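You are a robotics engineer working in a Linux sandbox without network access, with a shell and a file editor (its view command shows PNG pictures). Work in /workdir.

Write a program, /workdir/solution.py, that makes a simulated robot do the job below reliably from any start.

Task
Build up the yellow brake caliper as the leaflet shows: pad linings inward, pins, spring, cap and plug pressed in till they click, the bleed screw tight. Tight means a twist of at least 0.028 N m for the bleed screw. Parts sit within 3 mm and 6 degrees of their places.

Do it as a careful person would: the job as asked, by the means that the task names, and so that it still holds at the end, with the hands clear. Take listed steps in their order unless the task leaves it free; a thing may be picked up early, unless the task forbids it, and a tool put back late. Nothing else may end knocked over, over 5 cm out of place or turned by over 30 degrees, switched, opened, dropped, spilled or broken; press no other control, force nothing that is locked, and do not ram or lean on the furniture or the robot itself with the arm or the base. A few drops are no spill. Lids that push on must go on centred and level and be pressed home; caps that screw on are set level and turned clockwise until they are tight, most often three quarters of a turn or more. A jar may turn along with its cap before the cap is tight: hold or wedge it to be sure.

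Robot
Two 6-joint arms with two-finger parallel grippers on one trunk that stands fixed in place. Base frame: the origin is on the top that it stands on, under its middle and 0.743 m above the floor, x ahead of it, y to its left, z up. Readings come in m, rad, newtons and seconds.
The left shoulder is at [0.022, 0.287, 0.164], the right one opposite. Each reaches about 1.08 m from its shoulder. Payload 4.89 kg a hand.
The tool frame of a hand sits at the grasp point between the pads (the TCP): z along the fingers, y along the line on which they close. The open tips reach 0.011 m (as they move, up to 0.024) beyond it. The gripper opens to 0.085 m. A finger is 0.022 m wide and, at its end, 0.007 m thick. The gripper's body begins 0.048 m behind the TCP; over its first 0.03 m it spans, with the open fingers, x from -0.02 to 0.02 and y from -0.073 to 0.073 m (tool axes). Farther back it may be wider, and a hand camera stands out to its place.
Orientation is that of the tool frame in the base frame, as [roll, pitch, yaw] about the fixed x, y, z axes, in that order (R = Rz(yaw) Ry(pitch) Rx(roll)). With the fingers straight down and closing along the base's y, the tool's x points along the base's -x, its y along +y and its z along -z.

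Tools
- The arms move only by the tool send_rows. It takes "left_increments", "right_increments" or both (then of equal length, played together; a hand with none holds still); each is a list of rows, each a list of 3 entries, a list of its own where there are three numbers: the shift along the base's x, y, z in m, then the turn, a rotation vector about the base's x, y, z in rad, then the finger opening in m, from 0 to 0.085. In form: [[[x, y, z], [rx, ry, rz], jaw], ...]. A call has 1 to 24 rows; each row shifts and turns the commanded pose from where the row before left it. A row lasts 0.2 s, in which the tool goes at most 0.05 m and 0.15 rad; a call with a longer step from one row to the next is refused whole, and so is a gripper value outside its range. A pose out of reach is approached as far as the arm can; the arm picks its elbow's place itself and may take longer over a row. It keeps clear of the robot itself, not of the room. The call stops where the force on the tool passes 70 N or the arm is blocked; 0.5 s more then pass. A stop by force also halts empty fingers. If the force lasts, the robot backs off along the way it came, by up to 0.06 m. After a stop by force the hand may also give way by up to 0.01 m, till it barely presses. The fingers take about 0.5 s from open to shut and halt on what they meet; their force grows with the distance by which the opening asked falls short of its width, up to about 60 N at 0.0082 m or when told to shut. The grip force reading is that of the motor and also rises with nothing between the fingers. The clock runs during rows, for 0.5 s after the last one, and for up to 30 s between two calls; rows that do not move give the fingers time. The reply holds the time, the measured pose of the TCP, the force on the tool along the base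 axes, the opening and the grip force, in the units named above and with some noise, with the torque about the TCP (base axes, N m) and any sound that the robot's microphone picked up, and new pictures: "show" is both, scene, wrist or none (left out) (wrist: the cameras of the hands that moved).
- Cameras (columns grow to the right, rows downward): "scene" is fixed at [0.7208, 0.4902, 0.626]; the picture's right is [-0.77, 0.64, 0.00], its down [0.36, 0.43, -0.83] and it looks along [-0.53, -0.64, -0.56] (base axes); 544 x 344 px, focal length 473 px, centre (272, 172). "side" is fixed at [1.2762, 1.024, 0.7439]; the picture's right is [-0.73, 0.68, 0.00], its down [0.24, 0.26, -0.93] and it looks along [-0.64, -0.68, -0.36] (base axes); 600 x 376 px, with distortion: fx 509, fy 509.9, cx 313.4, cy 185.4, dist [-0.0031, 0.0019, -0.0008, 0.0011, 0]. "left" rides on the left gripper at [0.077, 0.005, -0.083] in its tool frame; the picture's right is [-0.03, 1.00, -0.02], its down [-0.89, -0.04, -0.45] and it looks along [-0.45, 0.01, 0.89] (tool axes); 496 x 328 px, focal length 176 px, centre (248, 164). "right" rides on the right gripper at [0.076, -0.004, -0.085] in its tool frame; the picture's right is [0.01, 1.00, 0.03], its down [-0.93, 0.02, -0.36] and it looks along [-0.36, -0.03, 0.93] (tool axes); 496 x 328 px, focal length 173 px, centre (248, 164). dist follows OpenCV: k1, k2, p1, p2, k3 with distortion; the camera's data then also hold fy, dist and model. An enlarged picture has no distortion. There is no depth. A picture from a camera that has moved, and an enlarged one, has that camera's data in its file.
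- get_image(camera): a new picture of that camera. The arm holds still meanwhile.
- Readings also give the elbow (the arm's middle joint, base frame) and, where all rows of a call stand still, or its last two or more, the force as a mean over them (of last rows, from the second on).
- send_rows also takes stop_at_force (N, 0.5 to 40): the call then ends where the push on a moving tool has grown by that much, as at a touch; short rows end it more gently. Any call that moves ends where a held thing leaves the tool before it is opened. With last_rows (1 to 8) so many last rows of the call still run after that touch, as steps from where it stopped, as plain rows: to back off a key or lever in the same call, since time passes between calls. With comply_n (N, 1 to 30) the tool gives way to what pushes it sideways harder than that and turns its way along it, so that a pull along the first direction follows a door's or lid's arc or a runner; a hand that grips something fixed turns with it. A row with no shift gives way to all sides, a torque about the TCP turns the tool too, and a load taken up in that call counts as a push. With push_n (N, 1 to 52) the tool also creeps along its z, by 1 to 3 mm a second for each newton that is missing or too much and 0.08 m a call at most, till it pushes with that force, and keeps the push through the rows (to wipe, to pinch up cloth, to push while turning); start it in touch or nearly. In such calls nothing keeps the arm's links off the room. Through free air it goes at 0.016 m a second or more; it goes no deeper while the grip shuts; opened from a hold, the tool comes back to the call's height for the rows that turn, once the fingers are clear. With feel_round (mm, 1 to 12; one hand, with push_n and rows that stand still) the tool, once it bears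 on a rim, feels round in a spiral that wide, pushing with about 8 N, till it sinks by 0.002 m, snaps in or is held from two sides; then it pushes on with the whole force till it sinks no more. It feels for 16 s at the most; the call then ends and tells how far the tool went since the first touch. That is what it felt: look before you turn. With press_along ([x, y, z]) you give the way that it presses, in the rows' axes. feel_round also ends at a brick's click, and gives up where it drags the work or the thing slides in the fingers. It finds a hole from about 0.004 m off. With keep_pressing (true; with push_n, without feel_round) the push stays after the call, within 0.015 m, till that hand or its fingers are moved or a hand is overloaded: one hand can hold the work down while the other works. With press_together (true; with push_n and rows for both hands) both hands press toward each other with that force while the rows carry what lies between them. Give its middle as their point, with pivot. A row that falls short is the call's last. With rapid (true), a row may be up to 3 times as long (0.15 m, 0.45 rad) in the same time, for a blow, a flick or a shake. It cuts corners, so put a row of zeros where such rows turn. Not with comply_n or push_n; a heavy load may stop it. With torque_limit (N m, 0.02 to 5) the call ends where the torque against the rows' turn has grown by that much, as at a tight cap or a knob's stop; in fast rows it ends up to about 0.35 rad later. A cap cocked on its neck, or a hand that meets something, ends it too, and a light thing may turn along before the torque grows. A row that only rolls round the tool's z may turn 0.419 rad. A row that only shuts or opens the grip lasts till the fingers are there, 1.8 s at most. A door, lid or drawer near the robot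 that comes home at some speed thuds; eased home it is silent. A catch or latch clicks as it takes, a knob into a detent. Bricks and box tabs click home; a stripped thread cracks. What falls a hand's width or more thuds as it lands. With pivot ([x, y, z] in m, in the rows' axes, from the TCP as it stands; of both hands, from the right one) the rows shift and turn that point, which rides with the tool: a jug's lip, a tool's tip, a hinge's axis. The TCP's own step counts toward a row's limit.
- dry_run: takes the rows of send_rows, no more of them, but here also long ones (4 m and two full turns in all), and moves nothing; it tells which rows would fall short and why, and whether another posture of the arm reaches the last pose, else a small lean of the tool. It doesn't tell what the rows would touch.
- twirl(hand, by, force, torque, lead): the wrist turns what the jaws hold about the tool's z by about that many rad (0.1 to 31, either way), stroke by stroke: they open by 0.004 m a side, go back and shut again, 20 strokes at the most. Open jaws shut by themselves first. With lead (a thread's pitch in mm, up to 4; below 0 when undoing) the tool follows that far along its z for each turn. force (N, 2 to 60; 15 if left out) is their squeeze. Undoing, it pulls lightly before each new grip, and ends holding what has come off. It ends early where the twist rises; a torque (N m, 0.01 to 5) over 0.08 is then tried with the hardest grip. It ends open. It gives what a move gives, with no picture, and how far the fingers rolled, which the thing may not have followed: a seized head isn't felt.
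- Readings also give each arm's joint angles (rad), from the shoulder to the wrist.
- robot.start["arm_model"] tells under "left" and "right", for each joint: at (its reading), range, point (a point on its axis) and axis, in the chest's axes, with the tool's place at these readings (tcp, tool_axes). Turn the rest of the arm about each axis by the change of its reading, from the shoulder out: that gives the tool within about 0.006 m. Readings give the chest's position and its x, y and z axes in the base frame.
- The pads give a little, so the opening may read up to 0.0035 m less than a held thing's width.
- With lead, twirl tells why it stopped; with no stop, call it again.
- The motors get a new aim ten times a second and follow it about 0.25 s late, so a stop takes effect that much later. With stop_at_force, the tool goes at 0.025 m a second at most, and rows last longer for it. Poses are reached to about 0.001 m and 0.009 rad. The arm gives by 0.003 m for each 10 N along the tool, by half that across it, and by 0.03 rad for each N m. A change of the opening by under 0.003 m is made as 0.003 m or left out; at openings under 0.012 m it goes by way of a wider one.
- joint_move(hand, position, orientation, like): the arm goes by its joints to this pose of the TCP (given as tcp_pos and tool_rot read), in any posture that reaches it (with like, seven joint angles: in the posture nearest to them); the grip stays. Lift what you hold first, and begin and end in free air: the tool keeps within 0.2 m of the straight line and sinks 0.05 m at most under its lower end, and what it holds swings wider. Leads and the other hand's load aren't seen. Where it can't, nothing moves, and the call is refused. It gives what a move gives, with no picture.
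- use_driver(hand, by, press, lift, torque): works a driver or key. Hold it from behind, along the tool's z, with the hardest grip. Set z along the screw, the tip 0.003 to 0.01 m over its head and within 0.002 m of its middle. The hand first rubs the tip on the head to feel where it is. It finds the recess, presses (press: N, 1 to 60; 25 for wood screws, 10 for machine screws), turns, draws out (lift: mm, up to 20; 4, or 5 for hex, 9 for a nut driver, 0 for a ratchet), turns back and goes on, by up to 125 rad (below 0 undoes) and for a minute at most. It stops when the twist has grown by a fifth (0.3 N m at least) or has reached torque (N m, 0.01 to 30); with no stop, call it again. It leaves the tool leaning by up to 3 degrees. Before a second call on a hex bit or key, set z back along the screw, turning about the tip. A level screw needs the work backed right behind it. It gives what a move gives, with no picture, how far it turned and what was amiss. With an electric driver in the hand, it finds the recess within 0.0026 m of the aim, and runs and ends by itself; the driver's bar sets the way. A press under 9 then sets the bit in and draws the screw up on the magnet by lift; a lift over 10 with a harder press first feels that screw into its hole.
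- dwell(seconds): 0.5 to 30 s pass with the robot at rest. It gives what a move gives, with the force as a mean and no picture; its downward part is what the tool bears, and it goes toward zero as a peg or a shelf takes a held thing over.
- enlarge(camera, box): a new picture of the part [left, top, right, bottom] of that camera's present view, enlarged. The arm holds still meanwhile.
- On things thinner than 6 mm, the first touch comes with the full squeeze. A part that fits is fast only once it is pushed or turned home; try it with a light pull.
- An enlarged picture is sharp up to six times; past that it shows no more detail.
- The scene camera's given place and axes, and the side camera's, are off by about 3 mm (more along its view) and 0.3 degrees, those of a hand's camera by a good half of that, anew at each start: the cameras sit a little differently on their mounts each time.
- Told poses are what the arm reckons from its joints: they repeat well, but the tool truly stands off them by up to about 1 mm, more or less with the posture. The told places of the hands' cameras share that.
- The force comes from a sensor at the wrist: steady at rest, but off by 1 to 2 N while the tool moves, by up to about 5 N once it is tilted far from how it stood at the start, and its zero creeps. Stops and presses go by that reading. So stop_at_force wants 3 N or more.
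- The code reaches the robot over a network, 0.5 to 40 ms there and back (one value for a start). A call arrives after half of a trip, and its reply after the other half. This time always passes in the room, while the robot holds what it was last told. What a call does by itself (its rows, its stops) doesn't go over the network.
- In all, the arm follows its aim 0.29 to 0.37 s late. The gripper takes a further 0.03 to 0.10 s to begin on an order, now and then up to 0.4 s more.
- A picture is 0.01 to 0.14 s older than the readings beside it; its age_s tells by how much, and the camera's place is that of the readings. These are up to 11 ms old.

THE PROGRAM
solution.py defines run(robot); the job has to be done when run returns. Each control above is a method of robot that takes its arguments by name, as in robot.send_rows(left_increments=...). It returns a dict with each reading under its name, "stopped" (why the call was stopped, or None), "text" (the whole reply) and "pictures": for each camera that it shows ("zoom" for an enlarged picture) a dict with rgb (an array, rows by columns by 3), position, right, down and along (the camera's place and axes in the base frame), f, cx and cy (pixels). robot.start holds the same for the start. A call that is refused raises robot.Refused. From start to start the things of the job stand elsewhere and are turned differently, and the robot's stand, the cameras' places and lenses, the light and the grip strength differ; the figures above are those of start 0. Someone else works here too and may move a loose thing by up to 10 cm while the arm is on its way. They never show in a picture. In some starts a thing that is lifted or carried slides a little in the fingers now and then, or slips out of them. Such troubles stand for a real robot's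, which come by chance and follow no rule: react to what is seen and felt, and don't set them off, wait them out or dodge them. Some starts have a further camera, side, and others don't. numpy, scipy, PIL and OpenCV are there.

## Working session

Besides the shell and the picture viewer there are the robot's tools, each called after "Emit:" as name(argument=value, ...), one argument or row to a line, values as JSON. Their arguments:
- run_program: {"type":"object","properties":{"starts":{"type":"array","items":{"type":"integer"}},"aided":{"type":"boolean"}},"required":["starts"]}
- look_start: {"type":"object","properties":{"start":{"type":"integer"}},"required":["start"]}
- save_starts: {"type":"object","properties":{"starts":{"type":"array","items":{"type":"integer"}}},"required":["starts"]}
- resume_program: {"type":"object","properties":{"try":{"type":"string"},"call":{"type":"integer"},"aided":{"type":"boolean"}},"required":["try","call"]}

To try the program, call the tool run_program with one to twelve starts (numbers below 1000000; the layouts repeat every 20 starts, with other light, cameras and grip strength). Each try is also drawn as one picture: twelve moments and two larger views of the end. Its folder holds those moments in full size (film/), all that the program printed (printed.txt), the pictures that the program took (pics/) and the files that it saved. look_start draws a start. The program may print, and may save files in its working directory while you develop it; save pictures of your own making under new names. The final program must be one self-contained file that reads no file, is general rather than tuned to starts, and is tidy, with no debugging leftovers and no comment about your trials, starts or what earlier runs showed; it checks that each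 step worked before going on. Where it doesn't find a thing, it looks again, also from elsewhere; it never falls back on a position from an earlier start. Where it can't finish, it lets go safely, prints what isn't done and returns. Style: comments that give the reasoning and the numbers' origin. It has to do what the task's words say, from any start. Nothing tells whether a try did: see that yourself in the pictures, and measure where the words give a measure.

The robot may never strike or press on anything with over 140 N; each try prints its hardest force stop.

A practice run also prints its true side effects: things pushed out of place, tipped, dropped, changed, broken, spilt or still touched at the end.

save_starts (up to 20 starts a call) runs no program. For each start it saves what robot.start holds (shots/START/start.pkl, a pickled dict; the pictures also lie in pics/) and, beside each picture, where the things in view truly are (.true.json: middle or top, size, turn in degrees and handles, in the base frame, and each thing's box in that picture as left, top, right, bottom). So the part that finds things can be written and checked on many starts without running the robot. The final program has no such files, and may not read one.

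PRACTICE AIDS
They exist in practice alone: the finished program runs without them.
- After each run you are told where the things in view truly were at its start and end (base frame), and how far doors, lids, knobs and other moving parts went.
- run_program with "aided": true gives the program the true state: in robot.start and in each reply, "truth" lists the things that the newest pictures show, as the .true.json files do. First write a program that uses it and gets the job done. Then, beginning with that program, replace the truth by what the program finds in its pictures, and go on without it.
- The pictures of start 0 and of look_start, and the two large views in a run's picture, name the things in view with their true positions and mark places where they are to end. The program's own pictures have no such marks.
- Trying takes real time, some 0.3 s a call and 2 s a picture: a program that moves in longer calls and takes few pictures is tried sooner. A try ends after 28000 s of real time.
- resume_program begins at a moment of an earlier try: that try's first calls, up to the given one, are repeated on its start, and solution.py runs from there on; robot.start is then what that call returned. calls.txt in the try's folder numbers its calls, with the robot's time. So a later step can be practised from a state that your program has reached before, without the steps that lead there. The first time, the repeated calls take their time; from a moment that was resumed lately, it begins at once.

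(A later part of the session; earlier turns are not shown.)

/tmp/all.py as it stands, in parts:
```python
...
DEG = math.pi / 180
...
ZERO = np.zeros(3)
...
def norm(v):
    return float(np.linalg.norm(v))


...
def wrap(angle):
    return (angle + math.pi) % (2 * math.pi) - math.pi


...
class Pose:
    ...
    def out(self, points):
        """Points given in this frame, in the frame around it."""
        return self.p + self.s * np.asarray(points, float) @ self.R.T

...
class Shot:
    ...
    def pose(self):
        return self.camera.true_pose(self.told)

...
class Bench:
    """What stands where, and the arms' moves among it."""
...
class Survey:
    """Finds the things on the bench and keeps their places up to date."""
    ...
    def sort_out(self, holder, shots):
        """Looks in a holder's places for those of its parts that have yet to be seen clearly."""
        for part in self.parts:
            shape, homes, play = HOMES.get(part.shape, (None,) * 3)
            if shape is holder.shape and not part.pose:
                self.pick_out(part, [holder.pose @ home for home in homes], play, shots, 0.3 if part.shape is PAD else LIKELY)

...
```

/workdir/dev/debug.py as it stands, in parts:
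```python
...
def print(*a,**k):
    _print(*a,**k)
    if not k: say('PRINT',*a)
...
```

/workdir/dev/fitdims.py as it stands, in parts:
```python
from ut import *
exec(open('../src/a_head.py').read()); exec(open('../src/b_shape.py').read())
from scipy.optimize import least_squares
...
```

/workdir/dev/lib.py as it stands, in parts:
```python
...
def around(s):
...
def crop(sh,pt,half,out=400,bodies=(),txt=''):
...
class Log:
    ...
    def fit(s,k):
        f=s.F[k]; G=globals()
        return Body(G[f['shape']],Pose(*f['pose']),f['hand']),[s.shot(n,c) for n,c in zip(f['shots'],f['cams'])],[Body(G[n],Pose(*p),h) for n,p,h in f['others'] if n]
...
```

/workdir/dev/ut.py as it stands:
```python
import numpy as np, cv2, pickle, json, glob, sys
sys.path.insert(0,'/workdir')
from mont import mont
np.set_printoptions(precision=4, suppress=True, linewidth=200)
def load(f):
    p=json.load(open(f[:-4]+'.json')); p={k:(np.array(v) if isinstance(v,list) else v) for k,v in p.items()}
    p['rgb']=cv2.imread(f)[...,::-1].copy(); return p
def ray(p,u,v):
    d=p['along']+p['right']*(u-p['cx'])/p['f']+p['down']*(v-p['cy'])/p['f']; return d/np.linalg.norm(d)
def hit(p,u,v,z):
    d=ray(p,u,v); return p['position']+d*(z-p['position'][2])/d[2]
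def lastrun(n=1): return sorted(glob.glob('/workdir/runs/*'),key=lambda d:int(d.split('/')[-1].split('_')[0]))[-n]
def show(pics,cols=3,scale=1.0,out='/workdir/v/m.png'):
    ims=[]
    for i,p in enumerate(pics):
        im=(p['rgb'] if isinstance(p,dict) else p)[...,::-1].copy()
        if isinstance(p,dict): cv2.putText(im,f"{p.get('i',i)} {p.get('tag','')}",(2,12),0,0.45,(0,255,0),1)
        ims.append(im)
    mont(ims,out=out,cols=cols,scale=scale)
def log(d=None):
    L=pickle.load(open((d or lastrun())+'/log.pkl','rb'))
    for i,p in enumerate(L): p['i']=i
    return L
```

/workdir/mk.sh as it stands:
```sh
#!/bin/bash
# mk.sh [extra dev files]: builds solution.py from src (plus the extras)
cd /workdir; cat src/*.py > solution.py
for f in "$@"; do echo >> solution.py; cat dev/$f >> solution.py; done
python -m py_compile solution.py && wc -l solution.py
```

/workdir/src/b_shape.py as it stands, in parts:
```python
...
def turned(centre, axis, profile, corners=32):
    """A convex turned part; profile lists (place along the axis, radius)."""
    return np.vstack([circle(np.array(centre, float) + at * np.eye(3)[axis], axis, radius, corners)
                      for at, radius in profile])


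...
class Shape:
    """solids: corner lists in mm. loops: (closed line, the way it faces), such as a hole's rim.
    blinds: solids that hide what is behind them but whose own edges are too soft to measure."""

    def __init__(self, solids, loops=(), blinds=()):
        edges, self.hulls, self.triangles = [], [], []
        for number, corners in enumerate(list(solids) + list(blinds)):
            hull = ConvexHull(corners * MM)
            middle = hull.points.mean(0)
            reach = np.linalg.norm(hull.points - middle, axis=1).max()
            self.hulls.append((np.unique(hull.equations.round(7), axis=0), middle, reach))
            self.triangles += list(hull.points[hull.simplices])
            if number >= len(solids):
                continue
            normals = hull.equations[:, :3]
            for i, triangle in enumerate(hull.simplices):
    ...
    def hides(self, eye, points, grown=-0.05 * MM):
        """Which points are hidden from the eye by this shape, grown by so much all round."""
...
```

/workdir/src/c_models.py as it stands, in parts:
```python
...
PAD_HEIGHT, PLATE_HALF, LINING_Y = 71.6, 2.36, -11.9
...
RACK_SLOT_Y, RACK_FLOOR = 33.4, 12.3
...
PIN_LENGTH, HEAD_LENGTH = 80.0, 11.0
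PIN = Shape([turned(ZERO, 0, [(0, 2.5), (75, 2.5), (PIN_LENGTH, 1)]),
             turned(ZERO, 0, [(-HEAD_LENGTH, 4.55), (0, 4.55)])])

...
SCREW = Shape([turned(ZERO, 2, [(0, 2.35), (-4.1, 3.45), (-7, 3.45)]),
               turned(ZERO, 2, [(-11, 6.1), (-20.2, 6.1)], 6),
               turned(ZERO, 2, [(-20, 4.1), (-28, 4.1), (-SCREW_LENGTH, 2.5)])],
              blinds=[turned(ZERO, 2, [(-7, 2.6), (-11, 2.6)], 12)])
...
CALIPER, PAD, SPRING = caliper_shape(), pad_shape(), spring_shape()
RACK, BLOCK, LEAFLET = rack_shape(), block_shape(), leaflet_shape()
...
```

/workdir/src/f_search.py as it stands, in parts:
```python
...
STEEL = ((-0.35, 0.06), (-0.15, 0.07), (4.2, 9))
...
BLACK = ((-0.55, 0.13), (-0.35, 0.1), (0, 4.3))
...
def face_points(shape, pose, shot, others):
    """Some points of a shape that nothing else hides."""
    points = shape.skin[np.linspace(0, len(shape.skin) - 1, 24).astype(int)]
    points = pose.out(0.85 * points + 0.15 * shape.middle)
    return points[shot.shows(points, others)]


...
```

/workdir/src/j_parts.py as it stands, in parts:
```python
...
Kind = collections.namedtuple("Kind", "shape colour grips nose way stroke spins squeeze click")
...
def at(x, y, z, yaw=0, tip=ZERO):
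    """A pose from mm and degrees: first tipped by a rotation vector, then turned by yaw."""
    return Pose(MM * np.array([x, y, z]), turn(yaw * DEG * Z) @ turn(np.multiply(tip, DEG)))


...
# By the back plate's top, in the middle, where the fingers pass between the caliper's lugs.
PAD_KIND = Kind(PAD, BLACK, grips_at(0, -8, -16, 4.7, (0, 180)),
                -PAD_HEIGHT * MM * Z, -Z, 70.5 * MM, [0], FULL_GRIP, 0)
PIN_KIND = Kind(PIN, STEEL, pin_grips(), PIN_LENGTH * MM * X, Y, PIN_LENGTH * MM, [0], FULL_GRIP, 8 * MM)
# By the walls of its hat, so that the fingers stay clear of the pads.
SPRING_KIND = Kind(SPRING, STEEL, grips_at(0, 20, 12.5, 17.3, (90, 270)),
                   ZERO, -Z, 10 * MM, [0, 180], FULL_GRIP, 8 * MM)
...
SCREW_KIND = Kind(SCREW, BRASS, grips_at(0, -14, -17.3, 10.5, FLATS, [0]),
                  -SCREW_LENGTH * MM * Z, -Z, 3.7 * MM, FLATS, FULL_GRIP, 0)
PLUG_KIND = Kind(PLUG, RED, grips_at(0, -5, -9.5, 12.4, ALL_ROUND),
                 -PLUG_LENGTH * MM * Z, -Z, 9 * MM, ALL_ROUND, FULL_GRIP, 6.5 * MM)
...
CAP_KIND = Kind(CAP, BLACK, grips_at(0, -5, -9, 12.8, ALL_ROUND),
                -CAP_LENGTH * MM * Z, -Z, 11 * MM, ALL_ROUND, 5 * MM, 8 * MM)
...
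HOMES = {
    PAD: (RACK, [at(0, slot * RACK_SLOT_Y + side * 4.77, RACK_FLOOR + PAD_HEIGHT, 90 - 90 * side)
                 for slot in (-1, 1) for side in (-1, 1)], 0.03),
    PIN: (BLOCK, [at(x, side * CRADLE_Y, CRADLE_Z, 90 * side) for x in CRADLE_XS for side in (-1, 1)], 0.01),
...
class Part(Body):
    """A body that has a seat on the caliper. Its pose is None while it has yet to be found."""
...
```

```bash
cd /workdir && cp -r src /tmp/src_ctx4_start && python - <<'E'
import re
p='src/j_parts.py'; s=open(p).read()
s=s.replace("""    PAD: (RACK, [at(0, slot * RACK_SLOT_Y + side * 4.77, RACK_FLOOR + PAD_HEIGHT, 90 - 90 * side)
                 for slot in (-1, 1) for side in (-1, 1)], 0.03),""","""    PAD: (RACK, [at(x, slot * RACK_SLOT_Y + side * 4.77, RACK_FLOOR + PAD_HEIGHT, 90 - 90 * side)
                 for slot in (-1, 1) for side in (-1, 1) for x in range(-28, 29, 7)], 0.002),""")
open(p,'w').write(s)
E
cat > dev/t8.py <<'E'
from lib import *
import time
names={'caliper pad':PAD_KIND,'pad pin':PIN_KIND,'bleed screw':SCREW_KIND,'dust cap':CAP_KIND,'inlet plug':PLUG_KIND,'pad spring':SPRING_KIND}
ims=[]
for s in (40,41,42,44,45,46,47,48,49,50):
    L=Log(f'023_start{s}'); _,T=around(s%20); out=f'{s}'
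    sv=Survey.__new__(Survey); sv.bench=Bench(None); sv.parts=[Part(n,names[n],None) for n in ['caliper pad']*2+['pad pin']*2+['bleed screw','inlet plug','dust cap','pad spring']]
    t0=time.time()
    for k,f in enumerate(L.F):
        if f['caller']=='run' and f['shots']:
            b,shots,o=L.fit(k); sv.bench.things=[x for x in o+[b] if x.shape not in(PAD,SPRING)]+sv.parts
            if b.shape is not SPRING: 
                sv.sort_out(b,shots)
                if b.shape is BLOCK and s in (44,46,40): ims.append(crop(shots[0],b.pose.out([-.047,0,.03]),0.07,600,[p for p in sv.parts[2:4] if p.pose]))
    for p in sv.parts[:4]:
        if not p.pose: out+=f' | {p.name[-5:]} NONE'; continue
        c=p.pose.out(p.shape.middle); t=min([t for t in T if t['name']==p.name],key=lambda t:norm(c-t['centre']))
        out+=f' | {p.name[-5:]} m{p.match:.2f} {norm((c-t["centre"])[:2])*1000:.1f}mm'+(f' {wrap(6*(p.pose.yaw-t["yaw"]*DEG))/6/DEG:.0f}d' if p.shape is SCREW else f' {wrap(p.pose.yaw-t["yaw"]*DEG)/DEG:.0f}d' if p.shape in(PAD,PIN) else '')
    print(out,round(time.time()-t0,1))
show(ims,3)
E
cd dev && python t8.py
```

```text
40 | r pad m0.73 0.6mm -0d | r pad m0.71 0.8mm -0d | d pin m0.67 0.8mm 89d | d pin m0.61 1.3mm 90d 0.7
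41 | r pad m0.87 0.6mm -0d | r pad m0.72 0.2mm 0d | d pin m0.78 0.3mm 89d | d pin m0.76 0.7mm 90d 0.6
42 | r pad m0.83 0.2mm 0d | r pad m0.66 0.4mm 0d | d pin m0.68 0.9mm 89d | d pin m0.58 0.8mm 91d 0.6
44 | r pad m0.70 0.8mm -0d | r pad m0.64 0.5mm -0d | d pin m0.59 5.1mm 90d | d pin m0.53 5.5mm -90d 0.5
45 | r pad m0.75 0.3mm 0d | r pad m0.64 0.4mm 0d | d pin m0.67 0.3mm 90d | d pin m0.65 0.6mm 90d 0.6
46 | r pad m0.74 0.2mm -1d | r pad m0.66 2.5mm -0d | d pin m0.69 0.6mm 90d | d pin m0.54 4.7mm 90d 0.6
47 | r pad m0.77 2.6mm 1d | r pad m0.71 0.7mm 0d | d pin m0.78 0.5mm 90d | d pin m0.74 0.2mm 90d 0.6
48 | r pad m0.73 1.1mm -0d | r pad m0.66 0.6mm -0d | d pin m0.83 0.3mm 90d | d pin m0.77 0.1mm 90d 0.6
49 | r pad m0.77 0.6mm 0d | r pad m0.65 1.0mm -1d | d pin m0.81 0.6mm 89d | d pin m0.73 1.1mm 89d 0.7
50 | r pad m0.65 0.9mm -0d | r pad m0.60 1.1mm -0d | d pin m0.84 0.4mm 90d | d pin m0.74 0.6mm 89d 0.6
```

View /workdir/v/m.png

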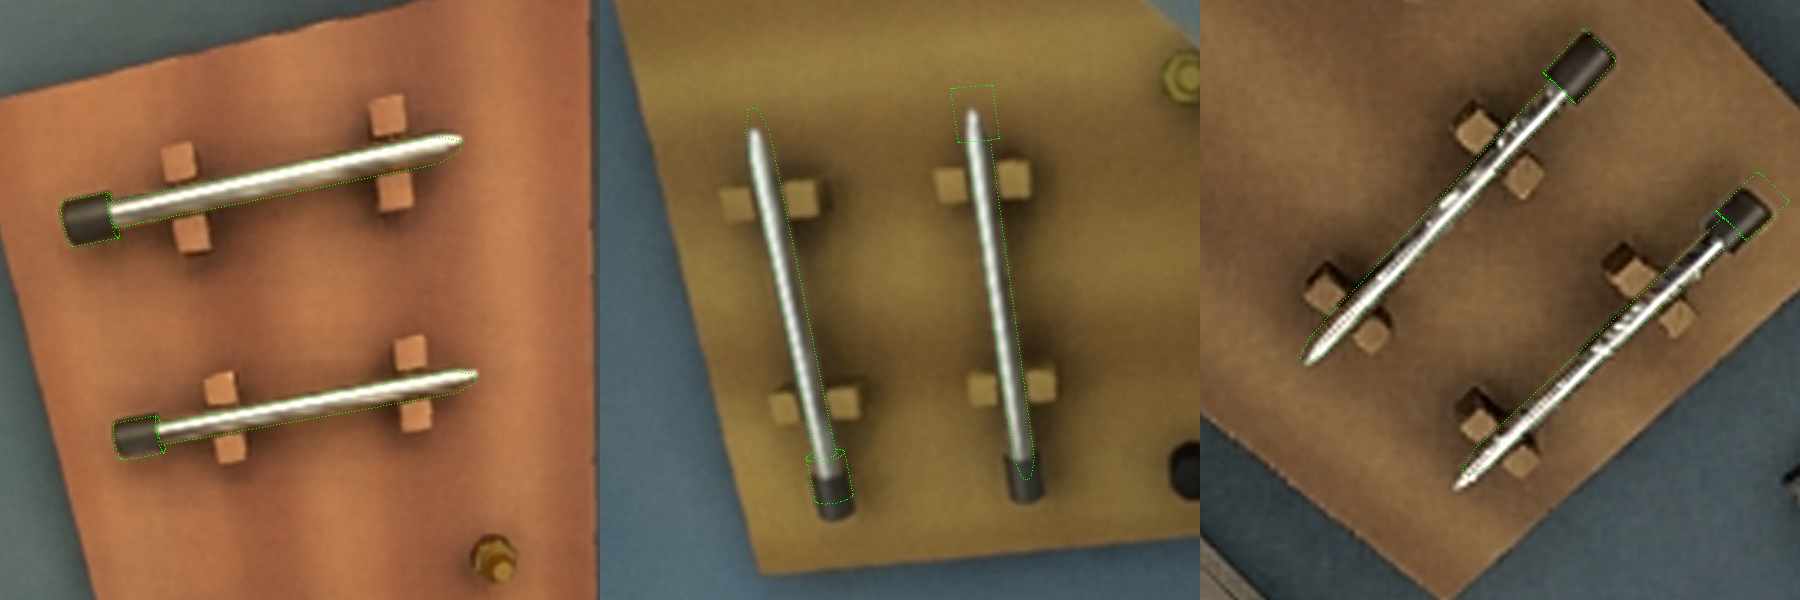

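```bash
cd /workdir && python - <<'E'
p='src/b_shape.py'; s=open(p).read()
s=s.replace('''    blinds: solids that hide what is behind them but whose own edges are too soft to measure."""

    def __init__(self, solids, loops=(), blinds=()):
        edges, self.hulls, self.triangles = [], [], []
''','''    blinds: solids that hide what is behind them but whose own edges are too soft to measure.
    patch: the shape of that piece whose colour tells the thing, where it is not all of one colour."""

    def __init__(self, solids, loops=(), blinds=(), patch=None):
        edges, self.hulls, self.triangles, self.patch = [], [], [], patch or self
''')
open(p,'w').write(s)
p='src/c_models.py'; s=open(p).read()
s=s.replace('''PIN = Shape([turned(ZERO, 0, [(0, 2.5), (75, 2.5), (PIN_LENGTH, 1)]),
             turned(ZERO, 0, [(-HEAD_LENGTH, 4.55), (0, 4.55)])])''','''PIN_HEAD = turned(ZERO, 0, [(-HEAD_LENGTH, 4.55), (0, 4.55)])
PIN = Shape([turned(ZERO, 0, [(0, 2.5), (75, 2.5), (PIN_LENGTH, 1)]), PIN_HEAD], patch=Shape([PIN_HEAD]))''')
open(p,'w').write(s)
p='src/f_search.py'; s=open(p).read()
s=s.replace('''    """Some points of a shape that nothing else hides."""
    points = shape.skin[np.linspace(0, len(shape.skin) - 1, 24).astype(int)]
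    points = pose.out(0.85 * points + 0.15 * shape.middle)''','''    """Some points of a shape's coloured patch that nothing else hides."""
    skin = shape.patch.skin
    points = pose.out(0.85 * skin[np.linspace(0, len(skin) - 1, 24).astype(int)] + 0.15 * shape.patch.middle)''')
open(p,'w').write(s)
p='src/j_parts.py'; s=open(p).read()
s=s.replace("PIN_KIND = Kind(PIN, STEEL,","PIN_KIND = Kind(PIN, BLACK,")
open(p,'w').write(s)
E
sed -i 's/out+=f. | {p.name\[-5:\]} m{p.match:.2f}/out+=f'"'"' | {p.name[-5:]} t{tint(p,SH[HOMES[p.shape][0]][0],p.kind.colour,[]):.2f} m{p.match:.2f}/; s/                sv.sort_out(b,shots)/                sv.sort_out(b,shots); SH[b.shape]=shots/; s/^ims=\[\]/ims=[]; SH={}/' dev/t8.py; cd dev && python t8.py
```

```text
40 | r pad t0.63 m0.73 0.6mm -0d | r pad t0.37 m0.71 0.8mm -0d | d pin t0.33 m0.68 0.8mm 89d | d pin t0.33 m0.61 1.3mm 90d 0.7
41 | r pad t0.45 m0.87 0.6mm -0d | r pad t0.64 m0.72 0.2mm 0d | d pin NONE | d pin NONE 0.7
42 | r pad t0.65 m0.83 0.2mm 0d | r pad t0.96 m0.66 0.4mm 0d | d pin t0.68 m0.70 0.5mm 89d | d pin t0.58 m0.66 0.9mm 89d 0.6
44 | r pad t0.74 m0.70 0.8mm -0d | r pad t0.53 m0.64 0.5mm -0d | d pin t0.59 m0.73 0.5mm 90d | d pin t0.77 m0.68 0.5mm 90d 0.5
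45 | r pad t0.84 m0.75 0.3mm 0d | r pad t0.50 m0.64 0.4mm 0d | d pin t0.44 m0.67 0.3mm 90d | d pin NONE 0.7
46 | r pad t0.74 m0.74 0.2mm -1d | r pad t0.55 m0.66 2.5mm -0d | d pin t0.47 m0.69 0.6mm 90d | d pin t0.47 m0.61 0.7mm 90d 0.6
47 | r pad t0.71 m0.77 2.6mm 1d | r pad t0.61 m0.71 0.7mm 0d | d pin NONE | d pin NONE 0.7
48 | r pad t0.96 m0.73 1.1mm -0d | r pad t0.73 m0.66 0.6mm -0d | d pin t0.71 m0.83 0.3mm 90d | d pin t0.62 m0.77 0.1mm 90d 0.6
49 | r pad t0.81 m0.77 0.6mm 0d | r pad t0.55 m0.65 1.0mm -1d | d pin t0.53 m0.80 0.5mm 89d | d pin t0.55 m0.73 1.1mm 89d 0.7
50 | r pad t0.91 m0.65 0.9mm -0d | r pad t0.59 m0.60 1.1mm -0d | d pin t0.58 m0.84 0.4mm 90d | d pin t0.35 m0.74 0.6mm 89d 0.6
```

```bash
cd /workdir && sed -i 's/PIN_KIND = Kind(PIN, BLACK,/PIN_KIND = Kind(PIN, DRAB,/; s/PAD_KIND = Kind(PAD, BLACK,/PAD_KIND = Kind(PAD, DRAB,/' src/j_parts.py && grep -n DRAB src/*.py && cd dev && python t8.py
```

```text
src/f_search.py:14:DRAB = ((-0.65, 0.08), (-0.35, 0.1), (0, 4.9))
src/j_parts.py:48:PAD_KIND = Kind(PAD, DRAB, grips_at(0, -8, -16, 4.7, (0, 180)),
src/j_parts.py:50:PIN_KIND = Kind(PIN, DRAB, pin_grips(), PIN_LENGTH * MM * X, Y, PIN_LENGTH * MM, [0], FULL_GRIP, 8 * MM)
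40 | r pad t0.88 m0.73 0.6mm -0d | r pad t0.82 m0.71 0.8mm -0d | d pin t0.64 m0.67 0.8mm 89d | d pin t0.82 m0.61 1.3mm 90d 0.8
41 | r pad t0.68 m0.87 0.6mm -0d | r pad t0.92 m0.72 0.2mm 0d | d pin t0.56 m0.78 0.3mm 89d | d pin t0.62 m0.76 0.7mm 90d 0.7
42 | r pad t0.95 m0.83 0.2mm 0d | r pad t0.99 m0.66 0.4mm 0d | d pin t0.82 m0.70 0.5mm 89d | d pin t0.80 m0.66 0.9mm 89d 0.6
44 | r pad t0.99 m0.70 0.9mm -0d | r pad t0.99 m0.64 0.5mm -0d | d pin t0.88 m0.73 0.5mm 90d | d pin t0.98 m0.68 0.5mm 90d 0.6
45 | r pad t0.99 m0.74 0.3mm 0d | r pad t0.89 m0.64 0.4mm 0d | d pin t0.75 m0.67 0.3mm 90d | d pin t0.60 m0.65 0.6mm 90d 0.7
46 | r pad t0.88 m0.66 2.5mm -0d | r pad t0.90 m0.75 0.2mm -1d | d pin t0.79 m0.66 0.7mm 91d | d pin t0.80 m0.61 0.7mm 90d 0.6
47 | r pad t0.87 m0.77 2.6mm 1d | r pad t0.84 m0.71 0.7mm 0d | d pin t0.60 m0.74 0.2mm 90d | d pin t0.60 m0.71 1.0mm 90d 0.6
48 | r pad t1.00 m0.66 0.6mm -0d | r pad t0.96 m0.73 1.1mm -0d | d pin t0.97 m0.83 0.3mm 90d | d pin t0.91 m0.77 0.1mm 90d 0.7
49 | r pad t0.98 m0.76 0.6mm 0d | r pad t0.98 m0.65 1.0mm -1d | d pin t0.92 m0.81 0.6mm 89d | d pin t0.89 m0.73 1.1mm 89d 0.7
50 | r pad t0.93 m0.60 1.1mm -0d | r pad t0.98 m0.65 0.9mm -0d | d pin t0.77 m0.84 0.4mm 90d | d pin t0.56 m0.74 0.6mm 89d 0.6
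```

```bash
cd /workdir && ./mk.sh debug.py
```

```text
1707 solution.py
```

Emit:
run_program(
  starts=[42,45],
)

```text
start 42: the program ran to its end; ended at 669 s after 468 calls; force stops 0; side effects: bc dust is still touched; picture: runs/024_start42/film.png
truly, at the start (base frame, m): caliper pad middle [0.452, -0.355, 0.044], turned 127.0 degrees; caliper pad middle [0.399, -0.395, 0.044], turned 127.0 degrees; pad pin middle [0.564, 0.041, 0.026], turned 125.0 degrees; pad pin middle [0.537, 0.08, 0.026], turned 125.0 degrees; pad spring middle [0.376, -0.259, 0.008], turned 113.0 degrees; bleed screw middle [0.47, 0.092, 0.019], turned 55.0 degrees; dust cap middle [0.506, 0.131, 0.021], turned 46.0 degrees; inlet plug middle [0.443, 0.131, 0.016], turned 153.0 degrees; small parts block middle [0.519, 0.097, 0.011], turned 125.0 degrees; leaflet middle [0.175, -0.053, 0.12], turned 88.0 degrees; pad rack middle [0.426, -0.375, 0.009], turned 127.0 degrees
truly, at the end (base frame, m): caliper pad middle [0.487, -0.152, 0.063], turned -89.0 degrees; caliper pad middle [0.449, -0.153, 0.063], turned 91.0 degrees; pad pin middle [0.475, -0.175, 0.09], turned 91.0 degrees; pad pin middle [0.474, -0.129, 0.09], turned 91.0 degrees; pad spring middle [0.468, -0.152, 0.1], turned 91.0 degrees; bleed screw middle [0.423, -0.1, 0.101], turned 106.0 degrees; dust cap middle [0.423, -0.1, 0.143], turned 12.0 degrees; inlet plug middle [0.425, -0.207, 0.098], turned 119.0 degrees; leaflet middle [0.175, -0.053, 0.12], turned 88.0 degrees; small parts block middle [0.519, 0.097, 0.011], turned 125.0 degrees; pad rack middle [0.426, -0.375, 0.009], turned 127.0 degrees
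back pad  [-0.2  1.   0.2] 2.3 0.63
front pad  [ 0.3 -0.9  0.2] 0.3 0.66
first pin clicked [ 0.2 -0.5  0.3] 0.3 0.79
second pin clicked [ 0.2 -0.7  0.2] 0.1 0.75
spring  [-0.4 -0.   1.6] 0.1 0.89
spring  [-0.4 -0.1  1.6] 0.1 0.88
spring  [-0.4 -0.1  1.5] 0.1 0.88
spring clicked [0.  0.  0.4] 0.1 0.9
bleed screw  [-0.  -0.   0.2] 0.2 0.82
inlet plug clicked [ 0.1 -0.   0.3] 0.1 0.85
dust cap: it does not show in the fingers as it should
Stopped: it does not show in the fingers as it should. Not fitted: dust cap
real 596 s, cpu 27, 359 calls, 88 pictures

start 45: the program ran to its end; ended at 481 s after 311 calls; force stops 0; side effects: bc dust is still touched; picture: runs/024_start45/film.png
truly, at the start (base frame, m): caliper pad middle [0.513, -0.416, 0.045], turned 80.0 degrees; caliper pad middle [0.446, -0.405, 0.045], turned 80.0 degrees; pad pin middle [0.531, 0.084, 0.027], turned 91.0 degrees; pad pin middle [0.529, 0.132, 0.027], turned 91.0 degrees; pad spring middle [0.346, -0.381, 0.009], turned 85.0 degrees; bleed screw middle [0.478, 0.18, 0.019], turned 103.0 degrees; dust cap middle [0.562, 0.166, 0.022], turned -71.0 degrees; inlet plug middle [0.477, 0.228, 0.017], turned -113.0 degrees; leaflet middle [0.284, 0.026, 0.12], turned 77.0 degrees; small parts block middle [0.523, 0.156, 0.012], turned 91.0 degrees; pad rack middle [0.479, -0.41, 0.01], turned 80.0 degrees
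truly, at the end (base frame, m): caliper pad middle [0.469, -0.129, 0.065], turned 86.0 degrees; caliper pad middle [0.507, -0.131, 0.065], turned -94.0 degrees; pad pin middle [0.492, -0.153, 0.093], turned 87.0 degrees; pad pin middle [0.495, -0.106, 0.093], turned 86.0 degrees; pad spring middle [0.488, -0.129, 0.102], turned 86.0 degrees; bleed screw middle [0.447, -0.072, 0.104], turned 72.0 degrees; dust cap middle [0.446, -0.072, 0.147], turned -62.0 degrees; inlet plug middle [0.44, -0.181, 0.101], turned -146.0 degrees; leaflet middle [0.284, 0.026, 0.12], turned 77.0 degrees; small parts block middle [0.523, 0.156, 0.012], turned 91.0 degrees; pad rack middle [0.48, -0.41, 0.01], turned 80.0 degrees
back pad  [-0.7  0.4  0.3] 2.0 0.65
front pad  [-0.9 -0.2 -0.5] 0.7 0.67
first pin clicked [0.2 0.1 0.1] 0.2 0.74
second pin clicked [0.  0.1 0.3] 0.2 0.69
spring clicked [ 0.1 -0.   0.4] 0.1 0.9
bleed screw  [0.1 0.  0.2] 0.3 0.76
inlet plug clicked [0.1 0.  0.3] 0.1 0.89
dust cap: it is no longer where it was seen
dust cap: it does not show in the fingers as it should
Stopped: it does not show in the fingers as it should. Not fitted: dust cap
real 439 s, cpu 31, 193 calls, 92 pictures
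```

```bash
cd /workdir; grep -n "PLAN\|PRINT" runs/024_start42/trace.txt | cut -c1-150; awk '/PLAN back pad/{f=1} /PLAN front pad/{f=0} f' runs/024_start42/trace.txt | cut -c1-190
```

```text
38:  11.9 PLAN back pad left  cost 0.12 short 0.000 [[1.03, 0.87, 0.09, 0.11], [0.78, 0.67, 0.11, -0.77]]
79:  66.5 PRINT back pad  [-0.2  1.   0.2] 2.3 0.63
80:  66.5 PLAN front pad left  cost 0.12 short 0.000 [[0.95, 0.86, 0.09, 0.03], [0.74, 0.71, 0.11, 2.33]]
149: 141.7 PRINT front pad  [ 0.3 -0.9  0.2] 0.3 0.66
167: 144.9 PLAN first pin left  cost 0.00 short 0.000 [[0.37, 0.63, 0.04, 0.96], [0.73, 0.74, 0.11, 0.75]]
202: 178.8 PRINT first pin clicked [ 0.2 -0.5  0.3] 0.3 0.79
203: 178.8 PLAN second pin left  cost 0.00 short 0.000 [[0.32, 0.59, 0.04, 0.91], [0.69, 0.7, 0.11, 0.71]]
229: 203.9 PRINT second pin clicked [ 0.2 -0.7  0.2] 0.1 0.75
237: 206.9 PLAN spring left  cost 0.00 short 0.000 [[0.95, 0.74, 0.03, 1.37], [0.76, 0.69, 0.12, 0.78]]
304: 272.5 PRINT spring  [-0.4 -0.   1.6] 0.1 0.89
305: 272.5 PLAN spring left begun cost 0.00 short 0.000 [[0.76, 0.69, 0.13, 0.78], [0.76, 0.69, 0.12, 0.78]]
361: 332.0 PRINT spring  [-0.4 -0.1  1.6] 0.1 0.88
362: 332.0 PLAN spring left begun cost 0.00 short 0.000 [[0.76, 0.69, 0.13, 0.78], [0.76, 0.69, 0.12, 0.78]]
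419: 392.6 PRINT spring  [-0.4 -0.1  1.5] 0.1 0.88
420: 392.6 PLAN spring left begun cost 0.00 short 0.000 [[0.76, 0.69, 0.13, 0.79], [0.76, 0.69, 0.12, 0.78]]
446: 413.0 PRINT spring clicked [0.  0.  0.4] 0.1 0.9
447: 413.0 PLAN bleed screw left  cost 0.00 short 0.000 [[0.42, 0.51, 0.04, 0.14], [0.75, 0.62, 0.13, 0.24]]
487: 621.6 PRINT bleed screw  [-0.  -0.   0.2] 0.2 0.82
488: 621.6 PLAN inlet plug left  cost 0.00 short 0.000 [[0.36, 0.46, 0.04, -0.08], [0.86, 0.71, 0.12, -0.17]]
525: 655.0 PRINT inlet plug clicked [ 0.1 -0.   0.3] 0.1 0.85
526: 655.0 PLAN dust cap left  cost 0.00 short 0.000 [[0.32, 0.51, 0.04, -0.12], [0.75, 0.62, 0.14, -0.28]]
540: 668.7 PRINT dust cap: it does not show in the fingers as it should
541: 668.7 PRINT Stopped: it does not show in the fingers as it should. Not fitted: dust cap
542: 668.7 PRINT real 596 s, cpu 27, 359 calls, 88 pictures
  11.9 PLAN back pad left  cost 0.12 short 0.000 [[1.03, 0.87, 0.09, 0.11], [0.78, 0.67, 0.11, -0.77]]
  11.9  way right [ 0.11  0.22  0.5  -2.85] [ 0.12  0.27  0.6  -1.5 ] room 1.00 top 0.60 n 10
  24.3 make_way travel r 11  [312.3, -255.8, 600.3] F [0.0, -0.2, -0.4] gap 85.3 0.0 
  25.1 calibrate grip l 1  [434.4, 136.8, 499.2] F [0.1, 0.2, -0.2] gap 85.3 0.1 
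  25.1  way left [ 0.36  0.45  0.5  -2.85] [ 0.81  0.79  0.19 -1.55] room 1.00 top 0.48 n 15
  29.0 calibrate travel l 16  [505.6, -241.1, 186.2] F [0.0, 0.9, 0.0] gap 85.3 0.1 
  29.0  way left [ 0.81  0.79  0.19 -1.55] [ 0.82  0.61  0.19 -1.54] room 1.00 top 0.19 n 6
  31.1 calibrate travel l 7  [379.0, -113.1, 185.0] F [0.4, 0.0, 0.1] gap 85.3 0.0 
  31.1  way left [ 0.81  0.61  0.18 -1.54] [0.7  0.59 0.19 1.48] room 1.00 top 0.19 n 23
  36.6 calibrate travel l 24  [428.1, -64.3, 185.0] F [-0.2, 0.3, 0.1] gap 85.3 0.0 
  36.6  fit#33 calibrated_fit CALIPER [467.8, -152.2, -4.2] [-0.0, -0.0, 91.1] s0.997 d[0.7, 0.3, 0.8] m0.73 n12275 ['sc9', 'ri10', 'le11', 'si12', 'le21', 'le22', 'le23', 'le24']
  36.6  way left [0.7  0.59 0.18 1.48] [1.03 0.86 0.14 0.11] room 1.00 top 0.18 n 14
  41.9 take travel l 15  [385.8, -387.3, 137.2] F [0.5, 0.5, 0.0] gap 16.4 0.0 
  41.9  fit#34 match_among PAD [395.4, -398.1, 79.7] [0.1, -0.0, 127.2] s0.997 d[-1.3, 2.5, 0.1] m0.74 n421 ['le25']
  43.0 take settle l 2  [390.5, -390.6, 112.9] F [0.6, 0.2, -0.1] gap 16.4 0.1 
  44.6 install take l 1 {'stop_at_force': 7.0} [393.9, -395.5, 89.4] F [0.2, 0.4, -0.1] gap 16.4 0.0 
  45.4 take settle l 1  [392.5, -395.4, 89.3] F [0.2, 0.5, 0.0] gap 16.4 0.1 
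  46.3 take settle l 1  [392.7, -395.3, 89.2] F [0.2, 0.4, -0.2] gap 16.4 0.1 
  47.3 take grip l 1  [393.0, -394.7, 89.2] F [-0.3, 0.3, 0.2] gap 4.8 64.8 
  49.0 install bring l 5  [393.1, -395.3, 123.6] F [0.5, 0.4, -3.2] gap 4.8 65.2 
  49.0  way left [1.03 0.87 0.12 0.11] [ 0.78  0.67  0.21 -0.77] room 0.78 top 0.22 n 12
  52.3 bring travel l 13  [444.4, -147.2, 212.3] F [0.4, 0.0, -3.0] gap 4.8 65.3 
  53.5 install bring l 1 {'stop_at_force': 7.0} [444.2, -149.2, 197.7] F [0.3, 0.4, -3.1] gap 4.8 65.3 
  53.5  fit#35 close_look CALIPER [467.8, -152.3, -4.2] [-0.0, -0.0, 91.1] s0.997 d[0.0, -0.1, -0.0] m0.79 n1091 ['le26']
  53.5  fit#36 close_look CALIPER [468.5, -151.7, -3.6] [-0.0, -0.0, 91.1] s0.997 d[0.7, 0.6, 0.6] m0.78 n793 ['sc27']
  53.5  fit#37 close_look CALIPER [467.8, -152.6, -4.0] [-0.0, -0.0, 91.1] s0.997 d[0.0, -0.3, 0.1] m0.69 n889 ['si28']
  53.5  fit#38 bring PAD [-2.1, 0.0, 9.9] [-179.9, 12.1, -0.1] s0.997 d[-0.0, 0.0, -0.2] m0.55 n1528 ['le26', 'sc27', 'si28']
  55.2 install bring l 1 {'stop_at_force': 7.0} [445.1, -148.9, 181.2] F [0.3, 0.3, -3.0] gap 4.8 64.9 
  56.0 bring settle l 1  [443.5, -148.8, 181.2] F [0.4, 0.1, -3.1] gap 4.8 64.0 
  56.9 bring settle l 1  [444.4, -148.0, 181.2] F [0.2, 0.3, -3.0] gap 4.8 64.9 
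  57.7 bring settle l 1  [445.2, -149.0, 181.4] F [0.2, 0.3, -3.2] gap 4.8 64.9 
  58.5 bring settle l 1  [444.5, -148.4, 181.2] F [0.2, 0.3, -3.1] gap 4.8 64.6 
  59.6 install push l 2  [444.5, -148.5, 181.2] F [0.3, 0.3, -3.1] gap 4.8 65.0 
  63.2 install push l 2 {'stop_at_force': 7.0} [444.3, -149.1, 108.3] F [0.1, -0.4, 1.4] gap 4.8 65.0 
  64.1 install push l 1  [444.3, -148.9, 108.3] F [0.2, 0.2, -0.4] gap 4.8 64.9 
  65.1 let_go grip l 1  [444.1, -149.1, 107.0] F [0.2, 0.5, 0.1] gap 16.8 0.1 
  66.5 install let_go l 4  [443.7, -138.3, 156.8] F [0.2, -0.2, -0.7] gap 16.8 0.0 
  66.5  fit#39 close_look CALIPER [467.9, -152.2, -4.0] [-0.0, -0.0, 91.1] s0.997 d[0.1, 0.1, 0.2] m0.74 n1647 ['le29']
  66.5  fit#40 close_look CALIPER [468.8, -151.3, -3.3] [-0.0, -0.0, 91.1] s0.997 d[0.9, 0.8, 0.7] m0.72 n2095 ['sc30']
  66.5  fit#41 close_look CALIPER [467.8, -152.4, -4.0] [-0.0, -0.0, 91.1] s0.997 d[-0.2, -0.2, -0.0] m0.68 n2594 ['si31']
  66.5  fit#42 <lambda> PAD [443.7, -152.9, 99.2] [-2.2, -0.6, 90.7] s0.997 d[-0.7, 0.1, 0.1] m0.63 n872 ['le29', 'sc30', 'si31']
  66.5 PRINT back pad  [-0.2  1.   0.2] 2.3 0.63
```

View /workdir/runs/024_start42/film.png

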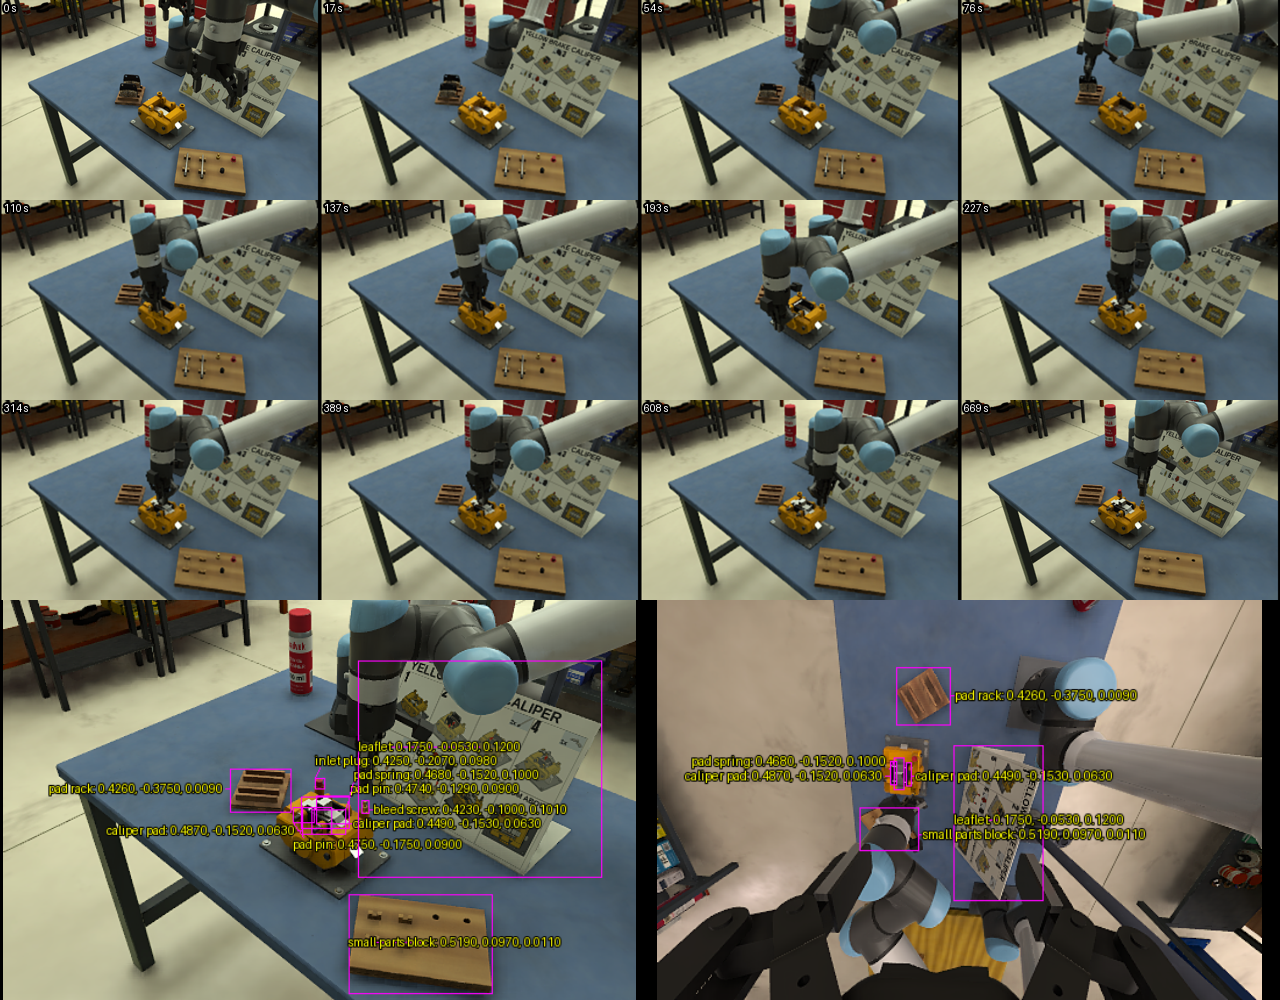

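```bash
cd /workdir && cat > dev/tr.sh <<'E'
#!/bin/bash
# tr.sh run from to : compact trace lines
d=$(ls -d /workdir/runs/*$1 | tail -1)
sed -n "$2,$3p" $d/trace.txt | sed -E "s/\{'stop_at_force': ([0-9.]+)\}/S\1/; s/install //; s/, /,/g; s/ s[01]\.[0-9]{3}//; s/'//g; s/-0\.0([],])/0\1/g; s/([[,])0\.0([],])/\10\2/g" | cut -c1-${4:-170}
E
chmod +x dev/tr.sh; dev/tr.sh 024_start42 98 112; echo ...; dev/tr.sh 024_start42 138 143; echo; dev/tr.sh 024_start42 186 196;  echo; dev/tr.sh 024_start42 254 264; echo ...;  dev/tr.sh 024_start42 428 440
```

```text
  85.4 bring l 1 S7.0 [490.8,-155.9,180.3] F [-0.4,0.7,-2.3] gap 4.8 64.7 
  86.3 bring settle l 1  [490.8,-155.8,180.3] F [-0.2,0.6,-2.1] gap 4.8 64.8 
  87.1 bring settle l 1  [490.7,-155.7,180.3] F [-0.1,0.3,-2.3] gap 4.8 65.0 
  88.2 push l 2  [490.7,-155.7,180.3] F [0,0.3,-2.3] gap 4.8 65.1 
  92.2 push l 2 S7.0 [491.3,-155.8,108.2] F [0.1,0.6,-2.1] gap 4.8 65.0 {stopped: "stopped in row 2 (left hand): the force on the tool changed by as much as was asked; th
  93.4 push l 1 S7.0 [491.3,-155.8,108.2] F [-0.1,0.5,-1.8] gap 4.8 64.9 {stopped: "stopped in row 1 (left hand): the force on the tool changed by as much as was asked; t
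  94.6 push l 1 S7.0 [491.4,-155.7,108.2] F [-0.1,0.6,-2.1] gap 4.8 65.0 {stopped: "stopped in row 1 (left hand): the force on the tool changed by as much as was asked; t
  95.8 push l 1 S7.0 [491.4,-155.6,108.2] F [0.1,0.5,-2.0] gap 4.8 64.7 {stopped: "stopped in row 1 (left hand): the force on the tool changed by as much as was asked; th
  96.9 push l 1 S7.0 [491.4,-155.5,108.2] F [-0.1,0.3,-2.0] gap 4.8 64.7 {stopped: "stopped in row 1 (left hand): the force on the tool changed by as much as was asked; t
  98.3 push l 1 S7.0 [491.2,-155.3,108.2] F [0.2,0.6,-2.4] gap 4.8 64.4 {stopped: "stopped in row 1 (left hand): the force on the tool changed by as much as was asked; th
  99.5 push l 1 S7.0 [491.6,-155.9,108.2] F [-0.3,0.6,-2.1] gap 4.8 64.6 {stopped: "stopped in row 1 (left hand): the force on the tool changed by as much as was asked; t
 100.7 push l 1 S7.0 [491.6,-155.8,108.2] F [-0.3,0.8,-2.0] gap 4.8 64.8 {stopped: "stopped in row 1 (left hand): the force on the tool changed by as much as was asked; t
 101.8 push l 1 S7.0 [491.6,-155.8,108.2] F [-0.5,0.7,-2.1] gap 4.8 64.9 {stopped: "stopped in row 1 (left hand): the force on the tool changed by as much as was asked; t
 103.0 push l 1 S7.0 [491.6,-155.7,108.2] F [-0.3,0.4,-2.2] gap 4.8 64.9 {stopped: "stopped in row 1 (left hand): the force on the tool changed by as much as was asked; t
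 104.2 push l 1 S7.0 [491.6,-155.7,108.2] F [-0.3,0.4,-2.1] gap 4.8 64.9 {stopped: "stopped in row 1 (left hand): the force on the tool changed by as much as was asked; t
...
 134.7 push l 1 S7.0 [491.5,-155.6,108.2] F [-0.2,0.6,-2.1] gap 4.8 64.7 {stopped: "stopped in row 1 (left hand): the force on the tool changed by as much as was asked; t
 135.9 push l 1 S7.0 [491.6,-155.6,108.2] F [-0.5,0.6,-1.9] gap 4.8 65.1 {stopped: "stopped in row 1 (left hand): the force on the tool changed by as much as was asked; t
 137.1 push l 1 S7.0 [491.5,-155.5,108.2] F [-0.2,0.5,-2.0] gap 4.8 64.8 {stopped: "stopped in row 1 (left hand): the force on the tool changed by as much as was asked; t
 138.3 push l 1 S7.0 [491.6,-155.5,108.2] F [-0.3,0.6,-2.0] gap 4.8 64.9 {stopped: "stopped in row 1 (left hand): the force on the tool changed by as much as was asked; t
 139.2 push l 1  [491.6,-155.5,108.2] F [-0.4,0.6,-2.4] gap 4.8 65.1 
 140.2 let_go grip l 1  [491.6,-155.5,108.2] F [-0.2,0.7,-0.2] gap 16.8 0.0 

 163.9 push l 2  [602.7,-172.0,108.5] F [0.1,0.1,-0.1] gap 9.2 66.9 
 166.8 push l 3 S7.0 [554.8,-173.2,108.1] F [-4.1,0,-0.8] gap 9.2 65.9 {stopped: "stopped in row 2 (left hand): the force on the tool changed by as much as was asked; the
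 168.1 push l 1 S7.0 [547.9,-173.2,108.1] F [-3.9,0.2,-0.3] gap 9.2 67.3 {stopped: "stopped in row 1 (left hand): the force on the tool changed by as much as was asked; t
 169.7 push l 1 S7.0 [532.3,-173.8,107.8] F [-4.2,0.5,-0.5] gap 9.2 66.5 {stopped: "stopped in row 1 (left hand): the force on the tool changed by as much as was asked; t
 170.8 push l 1 S7.0 [530.2,-173.8,107.8] F [-3.6,-0.8,-0.4] gap 9.2 67.2 {stopped: "stopped in row 1 (left hand): the force on the tool changed by as much as was asked; 
 171.8 push l 1 S7.0 [527.9,-174.0,108.1] F [-4.1,0.4,-0.5] gap 9.2 67.2 {stopped: "stopped in row 1 (left hand): the force on the tool changed by as much as was asked; t
 172.9 push l 1 S7.0 [526.8,-174.2,107.7] F [-4.0,0.6,-0.6] gap 9.2 67.0 {stopped: "stopped in row 1 (left hand): the force on the tool changed by as much as was asked; t
 174.0 push l 1 S7.0 [525.4,-174.2,107.9] F [-4.3,0.3,-0.3] gap 9.2 66.4 {stopped: "stopped in row 1 (left hand): the force on the tool changed by as much as was asked; t
 174.9 push l 1 S7.0 [520.7,-174.0,108.1] F [4.5,-1.2,-0.4] gap 9.2 66.5 {heard: snap}
 175.7 push l 1  [520.6,-174.0,108.1] F [4.7,-1.1,-0.6] gap 9.2 66.7 
 177.4 let_go grip l 1  [520.6,-174.0,108.0] F [0.2,0.4,0.2] gap 21.6 0.0 

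 222.9 bring settle l 1  [467.8,-152.9,135.7] F [0,0.2,0.1] gap 17.2 57.3 
 223.7 bring settle l 1  [467.7,-152.8,136.5] F [0.1,0.3,-0.1] gap 17.2 57.2 
 224.8 push l 2  [467.7,-152.8,136.4] F [0.1,0.3,-0.2] gap 17.2 57.8 
 226.2 push l 1 S7.0 [467.8,-152.6,125.2] F [0.1,0.2,1.0] gap 17.2 57.1 {stopped: "stopped in row 1 (left hand): the force on the tool changed by as much as was asked; th
 227.4 push l 1 S7.0 [467.9,-152.6,125.3] F [0,0.2,1.1] gap 17.2 57.2 {stopped: "stopped in row 1 (left hand): the force on the tool changed by as much as was asked; the 
 228.5 push l 1 S7.0 [467.9,-152.6,125.3] F [-0.1,0.2,0.8] gap 17.2 57.7 {stopped: "stopped in row 1 (left hand): the force on the tool changed by as much as was asked; t
 229.6 push l 1 S7.0 [467.9,-152.6,125.3] F [0,0.1,1.0] gap 17.2 57.1 {stopped: "stopped in row 1 (left hand): the force on the tool changed by as much as was asked; the 
 230.7 push l 1 S7.0 [468.0,-152.6,125.3] F [0.1,0.1,1.1] gap 17.2 57.4 {stopped: "stopped in row 1 (left hand): the force on the tool changed by as much as was asked; th
 231.8 push l 1 S7.0 [468.0,-152.6,125.3] F [-0.1,0.1,0.9] gap 17.2 57.2 {stopped: "stopped in row 1 (left hand): the force on the tool changed by as much as was asked; t
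 232.9 push l 1 S7.0 [468.0,-152.6,125.3] F [-0.1,0.1,1.1] gap 17.2 57.1 {stopped: "stopped in row 1 (left hand): the force on the tool changed by as much as was asked; t
 234.0 push l 1 S7.0 [468.0,-152.6,125.3] F [-0.2,0.1,0.9] gap 17.2 56.8 {stopped: "stopped in row 1 (left hand): the force on the tool changed by as much as was asked; t
...
 400.6 take grip l 1  [467.3,-152.5,125.1] F [-0.4,0.4,0.6] gap 17.2 56.8 
 401.6 push l 2  [467.3,-152.5,125.1] F [-0.4,0.4,0.8] gap 17.2 56.6 
 402.5 push l 1 S7.0 [467.4,-152.6,125.0] F [-1.1,0.9,6.6] gap 17.2 57.1 
 403.3 push l 1  [467.6,-152.8,125.0] F [-1.6,2.0,10.9] gap 17.2 56.8 
 404.2 push l 1  [467.7,-152.9,124.9] F [-3.1,3.4,14.8] gap 17.2 56.4 
 405.0 push l 1  [467.7,-152.9,124.9] F [-4.0,4.4,19.1] gap 17.2 56.8 
 405.9 push l 1  [467.7,-152.9,124.9] F [-4.8,5.0,23.5] gap 17.2 57.4 
 406.7 push l 1  [467.8,-153.0,124.8] F [-5.7,5.9,27.5] gap 17.2 56.8 
 407.5 push l 1  [467.8,-153.0,124.8] F [-6.3,6.6,31.8] gap 17.2 56.7 
 408.4 push l 1  [467.8,-153.0,124.7] F [-7.1,7.6,36.1] gap 17.2 57.0 
 409.2 push l 1  [467.4,-152.3,123.8] F [-8.6,9.3,39.5] gap 17.2 56.9 {heard: snap}
 410.1 push l 1  [467.4,-152.3,123.8] F [-2.5,2.8,13.3] gap 17.2 56.3 
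 411.5 let_go grip l 1  [467.4,-152.2,123.8] F [-0.3,0.1,0.6] gap 29.5 0.1 
```

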